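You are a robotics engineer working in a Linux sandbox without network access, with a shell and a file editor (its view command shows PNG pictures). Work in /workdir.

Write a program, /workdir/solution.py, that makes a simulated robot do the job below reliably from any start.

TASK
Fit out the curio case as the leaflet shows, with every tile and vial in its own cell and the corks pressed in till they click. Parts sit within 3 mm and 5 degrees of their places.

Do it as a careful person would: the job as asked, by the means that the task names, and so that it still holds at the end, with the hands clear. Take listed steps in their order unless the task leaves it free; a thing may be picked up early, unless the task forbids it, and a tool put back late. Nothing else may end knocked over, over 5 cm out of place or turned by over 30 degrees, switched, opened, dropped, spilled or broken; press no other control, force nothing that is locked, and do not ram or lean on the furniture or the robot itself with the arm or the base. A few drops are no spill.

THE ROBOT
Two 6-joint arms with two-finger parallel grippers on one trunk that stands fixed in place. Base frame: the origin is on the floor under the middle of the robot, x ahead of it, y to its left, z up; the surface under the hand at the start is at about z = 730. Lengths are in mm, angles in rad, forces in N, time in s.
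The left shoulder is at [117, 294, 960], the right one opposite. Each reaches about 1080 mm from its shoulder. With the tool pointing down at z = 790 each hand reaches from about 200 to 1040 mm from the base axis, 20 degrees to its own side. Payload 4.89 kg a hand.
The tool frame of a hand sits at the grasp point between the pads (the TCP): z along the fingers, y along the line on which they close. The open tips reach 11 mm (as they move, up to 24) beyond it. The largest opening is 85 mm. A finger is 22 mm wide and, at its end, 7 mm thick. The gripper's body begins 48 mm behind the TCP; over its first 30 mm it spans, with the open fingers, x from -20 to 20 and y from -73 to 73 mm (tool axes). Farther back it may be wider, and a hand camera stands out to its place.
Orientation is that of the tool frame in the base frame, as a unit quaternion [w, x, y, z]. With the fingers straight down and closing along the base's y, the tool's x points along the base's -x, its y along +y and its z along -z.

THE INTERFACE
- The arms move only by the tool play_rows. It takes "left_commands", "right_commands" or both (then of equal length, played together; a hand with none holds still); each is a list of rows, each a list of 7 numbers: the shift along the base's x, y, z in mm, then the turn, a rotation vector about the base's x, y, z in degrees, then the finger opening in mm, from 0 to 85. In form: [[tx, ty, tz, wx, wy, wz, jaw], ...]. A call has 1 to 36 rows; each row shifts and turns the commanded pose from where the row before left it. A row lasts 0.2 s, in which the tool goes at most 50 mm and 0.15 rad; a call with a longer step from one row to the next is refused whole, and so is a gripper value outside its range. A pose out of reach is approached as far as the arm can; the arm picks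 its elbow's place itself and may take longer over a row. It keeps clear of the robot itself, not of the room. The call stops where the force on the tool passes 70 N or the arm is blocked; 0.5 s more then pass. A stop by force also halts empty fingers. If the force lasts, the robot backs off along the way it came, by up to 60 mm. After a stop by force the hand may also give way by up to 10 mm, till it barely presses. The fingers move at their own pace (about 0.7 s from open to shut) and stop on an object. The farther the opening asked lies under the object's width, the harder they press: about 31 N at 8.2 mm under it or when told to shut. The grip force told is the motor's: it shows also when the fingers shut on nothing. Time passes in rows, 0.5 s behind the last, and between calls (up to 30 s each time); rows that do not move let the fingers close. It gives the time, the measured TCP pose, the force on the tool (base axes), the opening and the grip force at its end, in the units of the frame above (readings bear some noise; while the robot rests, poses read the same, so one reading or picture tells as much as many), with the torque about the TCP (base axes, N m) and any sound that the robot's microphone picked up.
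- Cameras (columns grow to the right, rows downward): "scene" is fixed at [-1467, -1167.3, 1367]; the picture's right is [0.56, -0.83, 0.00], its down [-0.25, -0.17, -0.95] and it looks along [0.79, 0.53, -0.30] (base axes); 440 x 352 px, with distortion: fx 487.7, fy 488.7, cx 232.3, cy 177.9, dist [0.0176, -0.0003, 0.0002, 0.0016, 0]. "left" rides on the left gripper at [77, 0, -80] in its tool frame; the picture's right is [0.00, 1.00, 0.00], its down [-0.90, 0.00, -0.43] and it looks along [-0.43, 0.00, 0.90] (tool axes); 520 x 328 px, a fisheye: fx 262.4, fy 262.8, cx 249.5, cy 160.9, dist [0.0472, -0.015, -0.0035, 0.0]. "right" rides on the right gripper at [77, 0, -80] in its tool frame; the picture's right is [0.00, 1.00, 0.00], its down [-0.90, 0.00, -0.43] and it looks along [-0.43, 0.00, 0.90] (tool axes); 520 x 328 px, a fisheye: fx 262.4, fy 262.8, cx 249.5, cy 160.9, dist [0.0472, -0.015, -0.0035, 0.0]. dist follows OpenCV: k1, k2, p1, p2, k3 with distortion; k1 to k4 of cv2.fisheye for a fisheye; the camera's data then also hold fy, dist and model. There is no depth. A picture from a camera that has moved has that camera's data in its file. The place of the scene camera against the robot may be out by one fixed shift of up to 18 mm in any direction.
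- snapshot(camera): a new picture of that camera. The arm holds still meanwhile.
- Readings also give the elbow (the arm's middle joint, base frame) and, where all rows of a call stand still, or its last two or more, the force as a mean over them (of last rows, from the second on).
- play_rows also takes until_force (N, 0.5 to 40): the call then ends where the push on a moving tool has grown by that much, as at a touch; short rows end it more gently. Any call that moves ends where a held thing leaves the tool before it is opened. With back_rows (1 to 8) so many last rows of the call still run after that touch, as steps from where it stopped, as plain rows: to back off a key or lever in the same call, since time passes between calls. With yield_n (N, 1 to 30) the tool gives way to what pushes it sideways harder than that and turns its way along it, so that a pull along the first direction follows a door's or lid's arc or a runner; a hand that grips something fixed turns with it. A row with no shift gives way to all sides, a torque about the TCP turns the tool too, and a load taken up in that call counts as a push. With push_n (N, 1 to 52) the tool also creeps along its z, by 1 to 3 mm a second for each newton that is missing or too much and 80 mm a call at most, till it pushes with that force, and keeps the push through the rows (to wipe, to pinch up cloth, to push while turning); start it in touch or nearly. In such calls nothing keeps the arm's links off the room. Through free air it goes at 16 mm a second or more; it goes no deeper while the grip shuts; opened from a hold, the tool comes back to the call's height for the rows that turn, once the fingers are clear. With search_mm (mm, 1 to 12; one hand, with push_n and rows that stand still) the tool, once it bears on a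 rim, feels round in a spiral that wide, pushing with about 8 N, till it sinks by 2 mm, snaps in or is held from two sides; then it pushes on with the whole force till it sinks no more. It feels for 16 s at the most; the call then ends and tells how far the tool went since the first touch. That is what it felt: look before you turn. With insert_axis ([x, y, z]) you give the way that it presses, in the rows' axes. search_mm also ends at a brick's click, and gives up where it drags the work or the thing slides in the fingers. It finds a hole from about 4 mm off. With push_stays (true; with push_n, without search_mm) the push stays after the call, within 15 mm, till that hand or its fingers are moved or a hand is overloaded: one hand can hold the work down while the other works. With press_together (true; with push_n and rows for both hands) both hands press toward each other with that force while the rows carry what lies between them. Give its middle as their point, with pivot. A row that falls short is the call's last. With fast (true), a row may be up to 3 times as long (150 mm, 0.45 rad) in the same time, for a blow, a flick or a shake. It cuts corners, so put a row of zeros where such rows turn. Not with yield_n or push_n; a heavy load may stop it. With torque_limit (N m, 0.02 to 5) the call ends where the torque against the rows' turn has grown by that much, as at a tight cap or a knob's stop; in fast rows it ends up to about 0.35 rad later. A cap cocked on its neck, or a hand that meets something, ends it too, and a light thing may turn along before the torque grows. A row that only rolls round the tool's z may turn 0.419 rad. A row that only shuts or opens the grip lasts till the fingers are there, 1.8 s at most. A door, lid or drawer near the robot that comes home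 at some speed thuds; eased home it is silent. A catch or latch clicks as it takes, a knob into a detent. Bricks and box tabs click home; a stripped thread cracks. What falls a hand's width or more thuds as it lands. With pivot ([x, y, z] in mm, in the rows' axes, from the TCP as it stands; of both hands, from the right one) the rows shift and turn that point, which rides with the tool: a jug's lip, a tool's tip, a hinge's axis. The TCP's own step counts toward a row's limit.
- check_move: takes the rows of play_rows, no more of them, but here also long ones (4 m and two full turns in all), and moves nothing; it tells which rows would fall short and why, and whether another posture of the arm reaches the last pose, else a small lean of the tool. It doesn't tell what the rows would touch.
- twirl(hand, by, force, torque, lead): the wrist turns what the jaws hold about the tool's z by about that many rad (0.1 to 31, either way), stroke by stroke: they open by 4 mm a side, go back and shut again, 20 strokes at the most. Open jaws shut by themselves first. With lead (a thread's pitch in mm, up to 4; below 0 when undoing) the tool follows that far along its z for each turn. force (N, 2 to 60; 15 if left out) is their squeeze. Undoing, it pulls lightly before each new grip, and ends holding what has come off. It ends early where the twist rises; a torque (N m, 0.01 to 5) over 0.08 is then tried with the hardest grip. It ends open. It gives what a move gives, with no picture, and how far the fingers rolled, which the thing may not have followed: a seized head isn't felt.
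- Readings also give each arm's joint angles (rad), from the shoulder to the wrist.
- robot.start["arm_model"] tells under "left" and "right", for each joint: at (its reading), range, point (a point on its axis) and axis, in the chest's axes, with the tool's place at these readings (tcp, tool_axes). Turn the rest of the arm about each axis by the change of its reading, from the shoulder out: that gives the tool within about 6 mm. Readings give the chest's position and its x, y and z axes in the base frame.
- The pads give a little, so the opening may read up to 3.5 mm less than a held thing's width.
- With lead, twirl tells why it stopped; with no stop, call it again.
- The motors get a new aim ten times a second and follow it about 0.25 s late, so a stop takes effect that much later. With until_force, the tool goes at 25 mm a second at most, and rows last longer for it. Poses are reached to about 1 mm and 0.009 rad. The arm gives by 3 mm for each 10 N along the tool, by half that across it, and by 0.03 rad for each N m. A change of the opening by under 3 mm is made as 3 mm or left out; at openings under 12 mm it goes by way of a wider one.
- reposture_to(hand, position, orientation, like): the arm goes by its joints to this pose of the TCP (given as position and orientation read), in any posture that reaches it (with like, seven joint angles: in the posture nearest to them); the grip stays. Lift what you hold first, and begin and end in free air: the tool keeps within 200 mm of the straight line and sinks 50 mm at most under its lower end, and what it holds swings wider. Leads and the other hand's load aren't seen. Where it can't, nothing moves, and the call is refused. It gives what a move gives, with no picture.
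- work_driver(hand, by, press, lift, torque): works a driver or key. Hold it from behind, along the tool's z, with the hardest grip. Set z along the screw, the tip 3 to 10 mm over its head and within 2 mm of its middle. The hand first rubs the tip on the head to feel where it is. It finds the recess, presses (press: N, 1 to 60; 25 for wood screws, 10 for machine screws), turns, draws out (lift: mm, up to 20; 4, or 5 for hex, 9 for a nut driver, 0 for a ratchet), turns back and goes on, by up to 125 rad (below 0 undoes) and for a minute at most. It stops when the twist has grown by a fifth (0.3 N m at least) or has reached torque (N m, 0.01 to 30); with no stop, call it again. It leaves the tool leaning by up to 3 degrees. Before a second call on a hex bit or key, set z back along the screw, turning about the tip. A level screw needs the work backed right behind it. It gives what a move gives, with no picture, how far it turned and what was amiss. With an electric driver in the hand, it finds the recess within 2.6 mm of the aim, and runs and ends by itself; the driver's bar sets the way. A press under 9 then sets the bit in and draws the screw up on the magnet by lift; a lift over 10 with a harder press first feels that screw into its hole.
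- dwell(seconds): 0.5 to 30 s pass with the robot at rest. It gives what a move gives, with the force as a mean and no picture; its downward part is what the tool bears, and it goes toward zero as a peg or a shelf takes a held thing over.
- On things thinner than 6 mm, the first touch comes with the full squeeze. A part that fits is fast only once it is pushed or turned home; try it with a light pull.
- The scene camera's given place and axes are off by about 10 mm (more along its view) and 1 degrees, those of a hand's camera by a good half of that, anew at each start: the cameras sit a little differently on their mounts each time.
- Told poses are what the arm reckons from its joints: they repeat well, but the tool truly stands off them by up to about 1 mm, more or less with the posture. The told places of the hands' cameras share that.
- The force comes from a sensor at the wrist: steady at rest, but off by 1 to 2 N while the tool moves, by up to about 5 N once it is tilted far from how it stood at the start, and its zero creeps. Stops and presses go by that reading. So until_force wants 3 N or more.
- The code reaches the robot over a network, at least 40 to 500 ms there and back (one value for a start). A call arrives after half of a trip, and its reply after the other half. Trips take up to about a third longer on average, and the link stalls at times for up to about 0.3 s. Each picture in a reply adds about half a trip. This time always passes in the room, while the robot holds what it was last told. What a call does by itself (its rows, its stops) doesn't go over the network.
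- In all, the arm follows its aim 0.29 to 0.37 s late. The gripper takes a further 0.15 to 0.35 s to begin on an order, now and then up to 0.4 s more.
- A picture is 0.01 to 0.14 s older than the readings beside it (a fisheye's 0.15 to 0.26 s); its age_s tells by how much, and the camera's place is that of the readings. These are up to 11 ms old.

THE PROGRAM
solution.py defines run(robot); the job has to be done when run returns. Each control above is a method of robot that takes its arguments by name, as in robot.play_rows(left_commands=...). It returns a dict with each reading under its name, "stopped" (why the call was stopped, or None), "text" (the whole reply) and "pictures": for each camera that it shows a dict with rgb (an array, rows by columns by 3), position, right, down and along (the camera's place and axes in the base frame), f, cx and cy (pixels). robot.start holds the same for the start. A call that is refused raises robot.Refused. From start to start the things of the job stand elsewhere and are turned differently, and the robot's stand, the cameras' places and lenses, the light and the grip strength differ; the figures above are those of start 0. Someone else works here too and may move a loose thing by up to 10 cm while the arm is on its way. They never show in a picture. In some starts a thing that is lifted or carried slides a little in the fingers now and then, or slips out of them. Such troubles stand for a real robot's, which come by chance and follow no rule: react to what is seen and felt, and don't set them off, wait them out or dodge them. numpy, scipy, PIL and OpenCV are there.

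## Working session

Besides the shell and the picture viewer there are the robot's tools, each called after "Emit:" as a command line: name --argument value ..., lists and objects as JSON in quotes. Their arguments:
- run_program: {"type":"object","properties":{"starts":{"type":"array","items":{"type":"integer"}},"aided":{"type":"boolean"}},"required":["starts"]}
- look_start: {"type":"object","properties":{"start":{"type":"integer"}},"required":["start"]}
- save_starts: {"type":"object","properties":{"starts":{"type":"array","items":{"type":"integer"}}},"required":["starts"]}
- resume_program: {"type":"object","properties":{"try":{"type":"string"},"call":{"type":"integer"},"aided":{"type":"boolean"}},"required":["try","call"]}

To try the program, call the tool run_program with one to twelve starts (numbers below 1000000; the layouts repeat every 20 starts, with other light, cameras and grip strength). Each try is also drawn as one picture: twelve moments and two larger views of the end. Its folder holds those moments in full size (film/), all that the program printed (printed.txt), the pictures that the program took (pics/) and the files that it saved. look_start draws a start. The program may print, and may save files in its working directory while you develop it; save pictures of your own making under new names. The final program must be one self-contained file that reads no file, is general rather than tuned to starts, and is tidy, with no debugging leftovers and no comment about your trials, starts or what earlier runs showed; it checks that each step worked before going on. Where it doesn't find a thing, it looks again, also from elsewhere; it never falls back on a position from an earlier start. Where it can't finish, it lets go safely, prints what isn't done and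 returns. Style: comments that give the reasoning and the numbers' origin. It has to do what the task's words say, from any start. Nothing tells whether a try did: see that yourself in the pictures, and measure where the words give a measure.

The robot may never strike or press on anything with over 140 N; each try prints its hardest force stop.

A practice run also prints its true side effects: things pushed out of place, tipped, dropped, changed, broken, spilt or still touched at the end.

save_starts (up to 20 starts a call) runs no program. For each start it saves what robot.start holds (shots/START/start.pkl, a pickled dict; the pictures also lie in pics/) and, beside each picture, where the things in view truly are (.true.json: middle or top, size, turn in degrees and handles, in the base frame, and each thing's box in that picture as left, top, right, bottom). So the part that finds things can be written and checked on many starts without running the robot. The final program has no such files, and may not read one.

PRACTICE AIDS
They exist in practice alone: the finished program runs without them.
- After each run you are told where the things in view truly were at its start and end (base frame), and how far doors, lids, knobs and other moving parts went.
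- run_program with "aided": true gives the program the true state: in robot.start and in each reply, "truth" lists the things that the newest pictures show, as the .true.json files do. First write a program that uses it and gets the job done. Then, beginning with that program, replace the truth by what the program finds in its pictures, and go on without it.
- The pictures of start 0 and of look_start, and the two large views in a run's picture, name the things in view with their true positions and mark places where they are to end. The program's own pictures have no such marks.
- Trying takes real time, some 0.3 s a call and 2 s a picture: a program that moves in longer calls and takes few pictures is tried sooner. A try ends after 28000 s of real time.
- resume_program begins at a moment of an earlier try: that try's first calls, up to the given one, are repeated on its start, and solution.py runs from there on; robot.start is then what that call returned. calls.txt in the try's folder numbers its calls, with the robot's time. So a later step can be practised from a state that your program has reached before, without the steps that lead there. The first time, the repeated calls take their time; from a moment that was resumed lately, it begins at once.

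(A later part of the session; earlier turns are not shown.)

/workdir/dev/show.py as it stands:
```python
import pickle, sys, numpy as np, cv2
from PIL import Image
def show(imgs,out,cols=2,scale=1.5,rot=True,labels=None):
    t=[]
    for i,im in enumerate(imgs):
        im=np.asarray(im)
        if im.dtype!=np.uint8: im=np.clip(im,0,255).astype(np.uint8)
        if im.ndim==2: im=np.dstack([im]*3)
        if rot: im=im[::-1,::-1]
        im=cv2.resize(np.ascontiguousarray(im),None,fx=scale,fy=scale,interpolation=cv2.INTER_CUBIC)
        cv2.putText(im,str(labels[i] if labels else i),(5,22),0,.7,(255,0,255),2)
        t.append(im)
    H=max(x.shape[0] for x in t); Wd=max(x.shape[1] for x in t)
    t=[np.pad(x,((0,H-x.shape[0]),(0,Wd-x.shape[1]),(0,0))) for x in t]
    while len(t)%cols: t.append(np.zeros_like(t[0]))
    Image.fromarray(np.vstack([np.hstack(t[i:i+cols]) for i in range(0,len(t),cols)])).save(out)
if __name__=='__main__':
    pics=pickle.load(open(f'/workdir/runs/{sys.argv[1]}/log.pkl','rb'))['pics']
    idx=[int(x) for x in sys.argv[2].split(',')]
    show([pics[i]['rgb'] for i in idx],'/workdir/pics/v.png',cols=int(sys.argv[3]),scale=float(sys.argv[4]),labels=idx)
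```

View /workdir/pics/v.png

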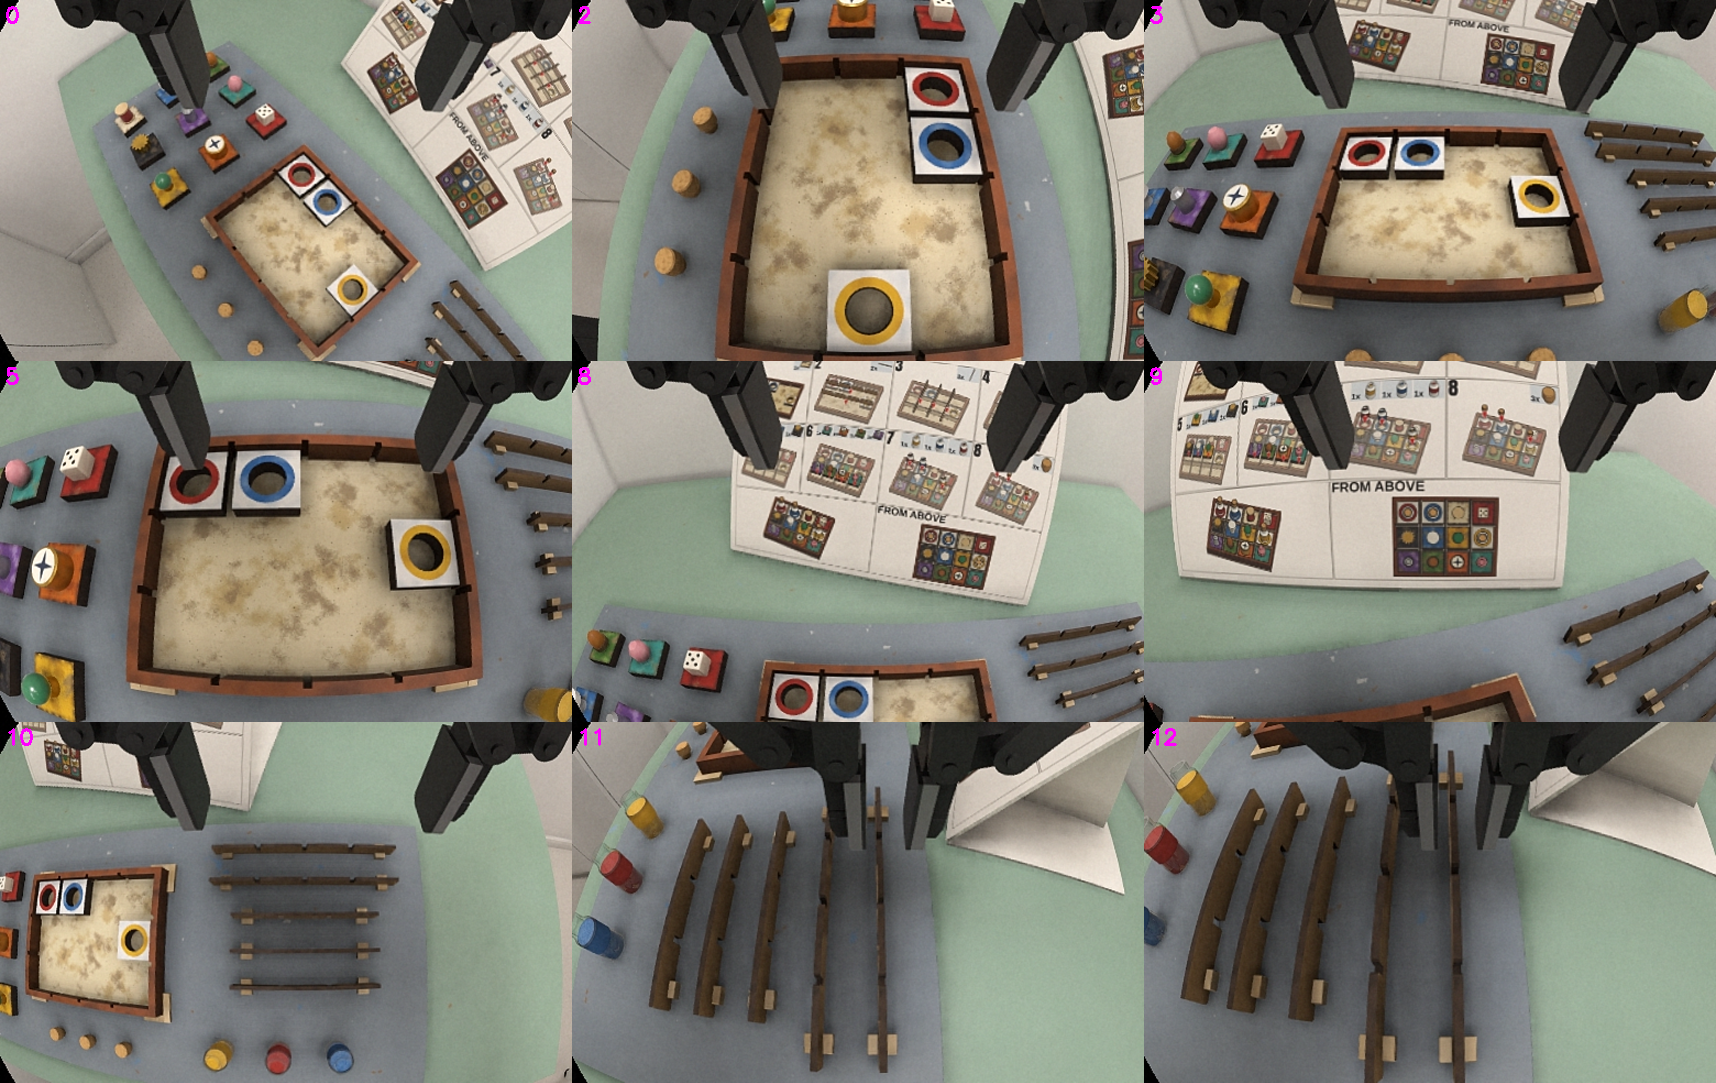

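```bash
cd /workdir; ls runs/002_start1 runs/004_start0 runs/004_start0/pics | head -40; for r in 019_start1 019_start6; do grep -E "^==|fit |^low" runs/$r/trace.txt | sed -e 's/  */ /g' | grep -v '^low' | awk '/^==/{printf "\n%s:", substr($0,4,14)} /fit/{printf " %s", $0}' | sed -e 's/tilt 0.00 share//g' -e 's/fit//g' | cut -c1-200; done
```

```text
runs/002_start1:
pics

runs/004_start0:
calls.txt
film
film.png
pics
printed.txt
solution.py

runs/004_start0/pics:
000_left.json
000_left.png
000_right.json
000_right.png
000_scene.json
000_scene.png
002_right.json
002_right.png

a long divider:   [ 23.89 908.16 740.34] yaw -135.18  0.76   [ 24.32 908.2 740.34] yaw -135.25  0.67
a long divider:   [ 23.23 871.23 740.34] yaw -135.18  0.74   [ 23.97 871.13 740.34] yaw -135.13  0.76
a short divide:   [ 23.6 834.28 740.34] yaw -135.33  0.80   [ 23.67 834.36 740.34] yaw -135.20  0.72
a short divide:   [ 23.69 760.53 740.34] yaw -135.23  0.78   [ 23.57 760.03 740.34] yaw -135.24  0.71
a short divide:   [ 23.69 797.56 740.34] yaw -135.20  0.74   [ 23.81 797.24 740.34] yaw -135.26  0.65
the tile for r:   [465.87 874.62 740.34] yaw 47.08  0.92   [465.69 874.61 740.34] yaw 47.04  0.89
the tile for r:   [625.68 704.37 740.34] yaw -37.92  0.89   [625.96 704.13 740.34] yaw -38.49  0.92
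the tile for r:   [465.67 704.68 740.34] yaw -45.59  0.91   [465.61 704.69 740.34] yaw -45.27  0.84
the tile for r:   [625.21 789.6 740.34] yaw -40.55  0.65   [625.41 789.71 740.34] yaw -39.77  0.68
the tile for r:   [545.73 704.58 740.34] yaw 41.71  0.81   [546.38 704.49 740.34] yaw 41.91  0.85
the tile for r:   [545.41 874.31 740.34] yaw -37.56  0.51   [545.92 874.38 740.34] yaw -39.15  0.75
the tile for r:   [465.89 789.75 740.34] yaw 42.76  0.99   [466.23 789.73 740.34] yaw 42.88  1.00
the tile for r:   [625.77 874.63 740.34] yaw -42.01  0.96   [625.68 874.35 740.34] yaw -42.47  0.96
the tile for r:   [545.91 789.65 740.34] yaw 40.45  0.58   [545.73 789.59 740.34] yaw 40.67  0.66
the vial for r:   [ 51.32 690.28 740.34] yaw -45.20  0.72   [ 51.53 690.35 740.34] yaw -45.20  0.78
the vial for r:   [111.21 690.15 740.34] yaw -45.20  0.80   [111.54 689.98 740.34] yaw -45.20  0.89
the vial for r:   [ -9.34 690.79 740.34] yaw -45.20  0.78   [ -9.37 691.11 740.34] yaw -45.20  0.81
the cork for r:   [230.79 678.2 740.34] yaw -45.20  0.88   [230.44 677.91 740.34] yaw -45.20  0.96   [222.8 673.17 740.34] yaw -45.20  0.00   [340.73 677.54 740.34] yaw -45.20  1.00   [340.76 677.89 7

a long divider:   [ 23.2 907.12 738.61] yaw -135.19  0.93   [ 23.46 907.07 738.61] yaw -135.21  0.94
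a long divider:   [ 23.37 869.88 738.61] yaw -135.28  0.95   [ 23.77 870.11 738.61] yaw -135.20  0.92
a short divide:   [ 23.14 758.98 738.61] yaw -135.21  0.86   [ 23.02 758.99 738.61] yaw -135.22  0.90
a short divide:   [ 23.33 796.1 738.61] yaw -135.22  0.92   [ 23.25 796.34 738.61] yaw -135.19  0.84
a short divide:   [ 23.18 833.11 738.61] yaw -135.24  0.94   [ 23.57 833.11 738.61] yaw -135.21  0.91
the tile for r:   [465.46 873.69 738.61] yaw 46.67  0.74   [465.39 874.09 738.61] yaw 47.87  0.89
the tile for r:   [624.73 704.27 738.61] yaw -38.23  0.86   [625.14 703.94 738.61] yaw -38.27  0.63
the tile for r:   [464.67 703.88 738.61] yaw -45.41  0.73   [465. 704.28 738.61] yaw -45.45  0.77
the tile for r:   [625.01 789.08 738.61] yaw -40.11  0.65   [625.12 789.09 738.61] yaw -40.44  0.71
the tile for r:   [545.37 704.32 738.61] yaw 41.71  0.97   [545.24 704.28 738.61] yaw 41.60  0.96
the tile for r:   [545.07 875.3 738.61] yaw -38.84  0.43   [545.57 874.51 738.61] yaw -39.00  0.38   [544.9 876.17 738.61] yaw -46.22  0.50   [544.64 876.33 738.61] yaw -47.02  0.43
the tile for r:   [464.96 789. 738.61] yaw 42.68  0.78   [464.68 789.46 738.61] yaw 42.56  0.80
the tile for r:   [625.35 874.15 738.61] yaw -41.92  0.85   [625.52 874.23 738.61] yaw -42.44  0.97
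the tile for r:   [544.99 789.71 738.61] yaw 39.84  0.50   [545.31 789.17 738.61] yaw 39.91  0.47
the vial for r:   [110.77 689.28 738.61] yaw -45.26  0.69   [110.82 689.09 738.61] yaw -45.26  0.74
the vial for r:   [ 51.01 689.09 738.61] yaw -45.26  0.70   [ 51.02 688.76 738.61] yaw -45.26  0.72   [ 51.02 688.09 738.61] yaw -45.26  0.00   [ 70.74 700.26 738.61] yaw -45.26  0.80   [ 70.94 700.46
the vial for r:   [ -9.9 689.69 738.61] yaw -45.26  0.72   [ -9.89 689.92 738.61] yaw -45.26  0.80
the cork for r:   [284.94 676.87 738.61] yaw -45.26  0.98   [285.01 677.18 738.61] yaw -45.26  0.98   [286.93 678.88 738.61] yaw -45.26  0.00   [340.07 677.14 738.61] yaw -45.26  0.94   [339.71 677.21
```

```bash
cd /workdir; head -22 truths.txt | cut -c1-200; ls runs/005_start0/pics runs/006_start5/pics | tr '\n' ' '; ls pics
```

```text
0 [440.8, 444.9, 1026.8] [478.1, -558.1, 1076.8] [0.1, 0.0, 960.0]
     short divider [554.0, -521.0, 751.0] [152.0, 4.0, 20.0] -135.0 [741.0, 761.0]
     short divider [580.0, -547.0, 751.0] [152.0, 4.0, 20.0] -135.0 [741.0, 761.0]
     short divider [606.0, -573.0, 751.0] [152.0, 4.0, 20.0] -135.0 [741.0, 761.0]
     long divider [632.0, -599.0, 751.0] [202.0, 4.0, 20.0] -135.0 [741.0, 761.0]
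     long divider [659.0, -626.0, 751.0] [202.0, 4.0, 20.0] -135.0 [741.0, 761.0]
     cream reel tile [940.0, -56.0, 762.0] [44.0, 44.0, 42.0] -128.0 [741.0, 783.0]
     red die tile [948.0, -290.0, 758.0] [44.0, 44.0, 34.0] -133.0 [741.0, 775.0]
     black cog tile [884.0, -113.0, 758.0] [44.0, 44.0, 35.0] -138.0 [741.0, 776.0]
     blue knob tile [1001.0, -116.0, 762.0] [44.0, 44.0, 42.0] -130.0 [741.0, 783.0]
     yellow marble tile [827.0, -169.0, 762.0] [44.0, 44.0, 43.0] -135.0 [741.0, 784.0]
     purple thimble tile [944.0, -173.0, 760.0] [44.0, 44.0, 39.0] -140.0 [741.0, 780.0]
     green acorn tile [1061.0, -176.0, 764.0] [44.0, 44.0, 46.0] -132.0 [741.0, 787.0]
     orange compass tile [888.0, -229.0, 757.0] [44.0, 44.0, 33.0] -137.0 [741.0, 774.0]
     teal bead tile [1004.0, -233.0, 761.0] [44.0, 44.0, 41.0] -129.0 [741.0, 782.0]
     red pigment vial [523.0, -452.0, 767.0] [24.0, 24.0, 52.0] -135.0 [741.0, 793.0]
     blue pigment vial [481.0, -495.0, 767.0] [24.0, 24.0, 52.0] -135.0 [741.0, 793.0]
1 [645.8, 10.1, 984.9] [398.4, -449.9, 1058.7] [-0.0, -0.1, 959.9]
     short divider [554.0, -521.0, 751.0] [152.0, 4.0, 20.0] -135.0 [741.0, 761.0]
     short divider [580.0, -547.0, 751.0] [152.0, 4.0, 20.0] -135.0 [741.0, 761.0]
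     short divider [606.0, -573.0, 751.0] [152.0, 4.0, 20.0] -135.0 [741.0, 761.0]
     long divider [632.0, -599.0, 751.0] [202.0, 4.0, 20.0] -135.0 [741.0, 761.0]
runs/005_start0/pics: 000_left.json 000_left.png 000_right.json 000_right.png 000_scene.json 000_scene.png 002_right.json 002_right.png 004_right.json 004_right.png 007_right.json 007_right.png 009_right.json 009_right.png 011_right.json 011_right.png 014_right.json 014_right.png 016_right.json 016_right.png 018_right.json 018_right.png 021_right.json 021_right.png 023_right.json 023_right.png 026_right.json 026_right.png 028_right.json 028_right.png  runs/006_start5/pics: 000_left.json 000_left.png 000_right.json 000_right.png 000_scene.json 000_scene.png 004_right.json 004_right.png 006_right.json 006_right.png 008_right.json 008_right.png 011_right.json 011_right.png 013_right.json 013_right.png 016_right.json 016_right.png 018_right.json 018_right.png 021_right.json 021_right.png 023_right.json 023_right.png 026_right.json 026_right.png 029_right.json 029_right.png 032_right.json 032_right.png 034_right.json 034_right.png 037_right.json 037_right.png 040_right.json 040_right.png 042_right.json 042_right.png 045_right.json 045_right.png 047_right.json 047_right.png 050_right.json 050_right.png 052_right.json 052_right.png 055_right.json 055_right.png 058_right.json 058_right.png 062_right.json 062_right.png 066_right.json 066_right.png 070_right.json 070_right.png 073_right.json 073_right.png 077_right.json 077_right.png 081_right.json 081_right.png 085_right.json 085_right.png 089_right.json 089_right.png 093_right.json 093_right.png 096_right.json 096_right.png 100_right.json 100_right.png 104_right.json 104_right.png 107_right.json 107_right.png a.png
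m0.png
m10.png
m15.png
m5.png
v.png
v1.png
```

```bash
cd /workdir/dev; python3 - <<'E'
import glob
from PIL import Image
import numpy as np
from show import show
fs=sorted(glob.glob('/workdir/runs/005_start0/pics/*_right.png'))[1:]
show([np.array(Image.open(f).convert('RGB')) for f in fs],'/workdir/pics/v.png',cols=4,scale=0.7)
E
```

```text
(no output)
```

View /workdir/pics/v.png

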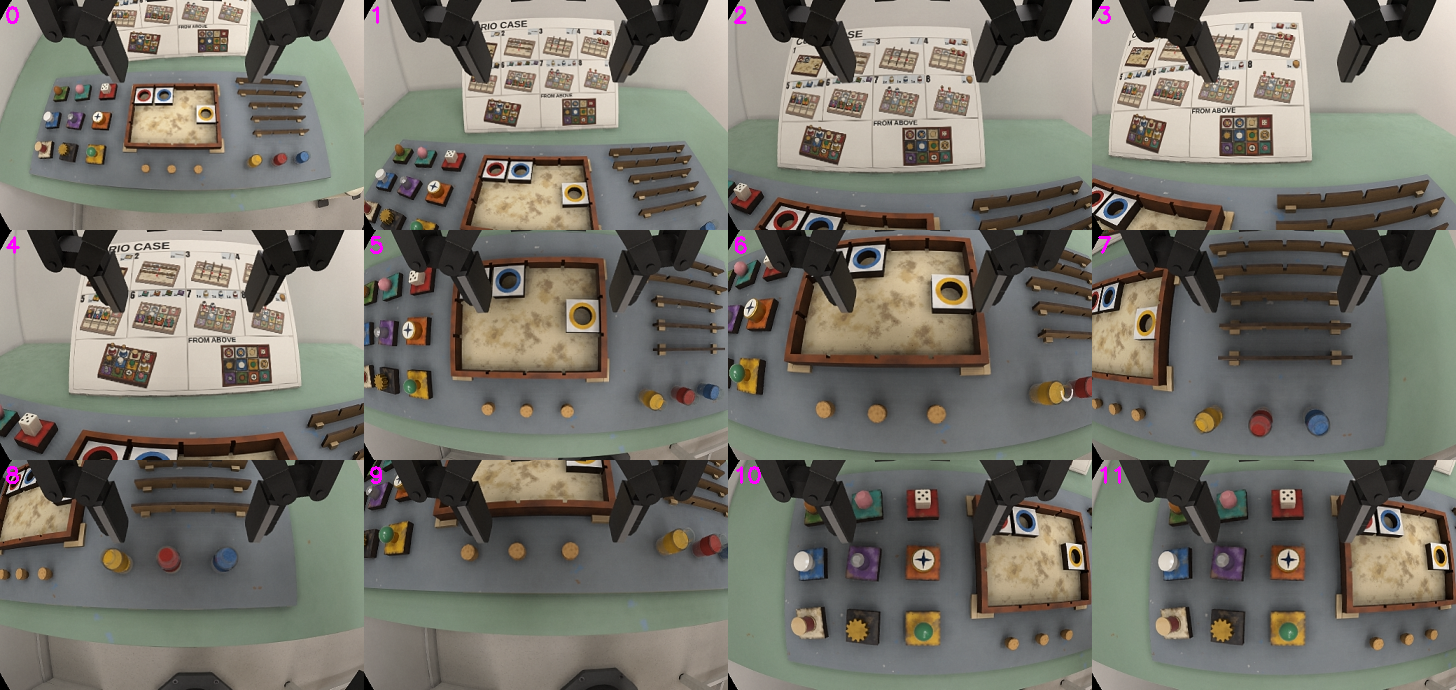

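```bash
cd /workdir/dev; python3 - <<'E'
import glob
from PIL import Image
import numpy as np
from show import show
fs=sorted(glob.glob('/workdir/runs/005_start0/pics/*_right.png'))[1:]
ims=[np.array(Image.open(fs[i]).convert('RGB'))[::-1,::-1] for i in (3,4)]
show([ims[0][10:230,10:330],ims[1][10:230,90:430]],'/workdir/pics/v.png',cols=2,scale=2.6,rot=False)
E
```

```text
(no output)
```

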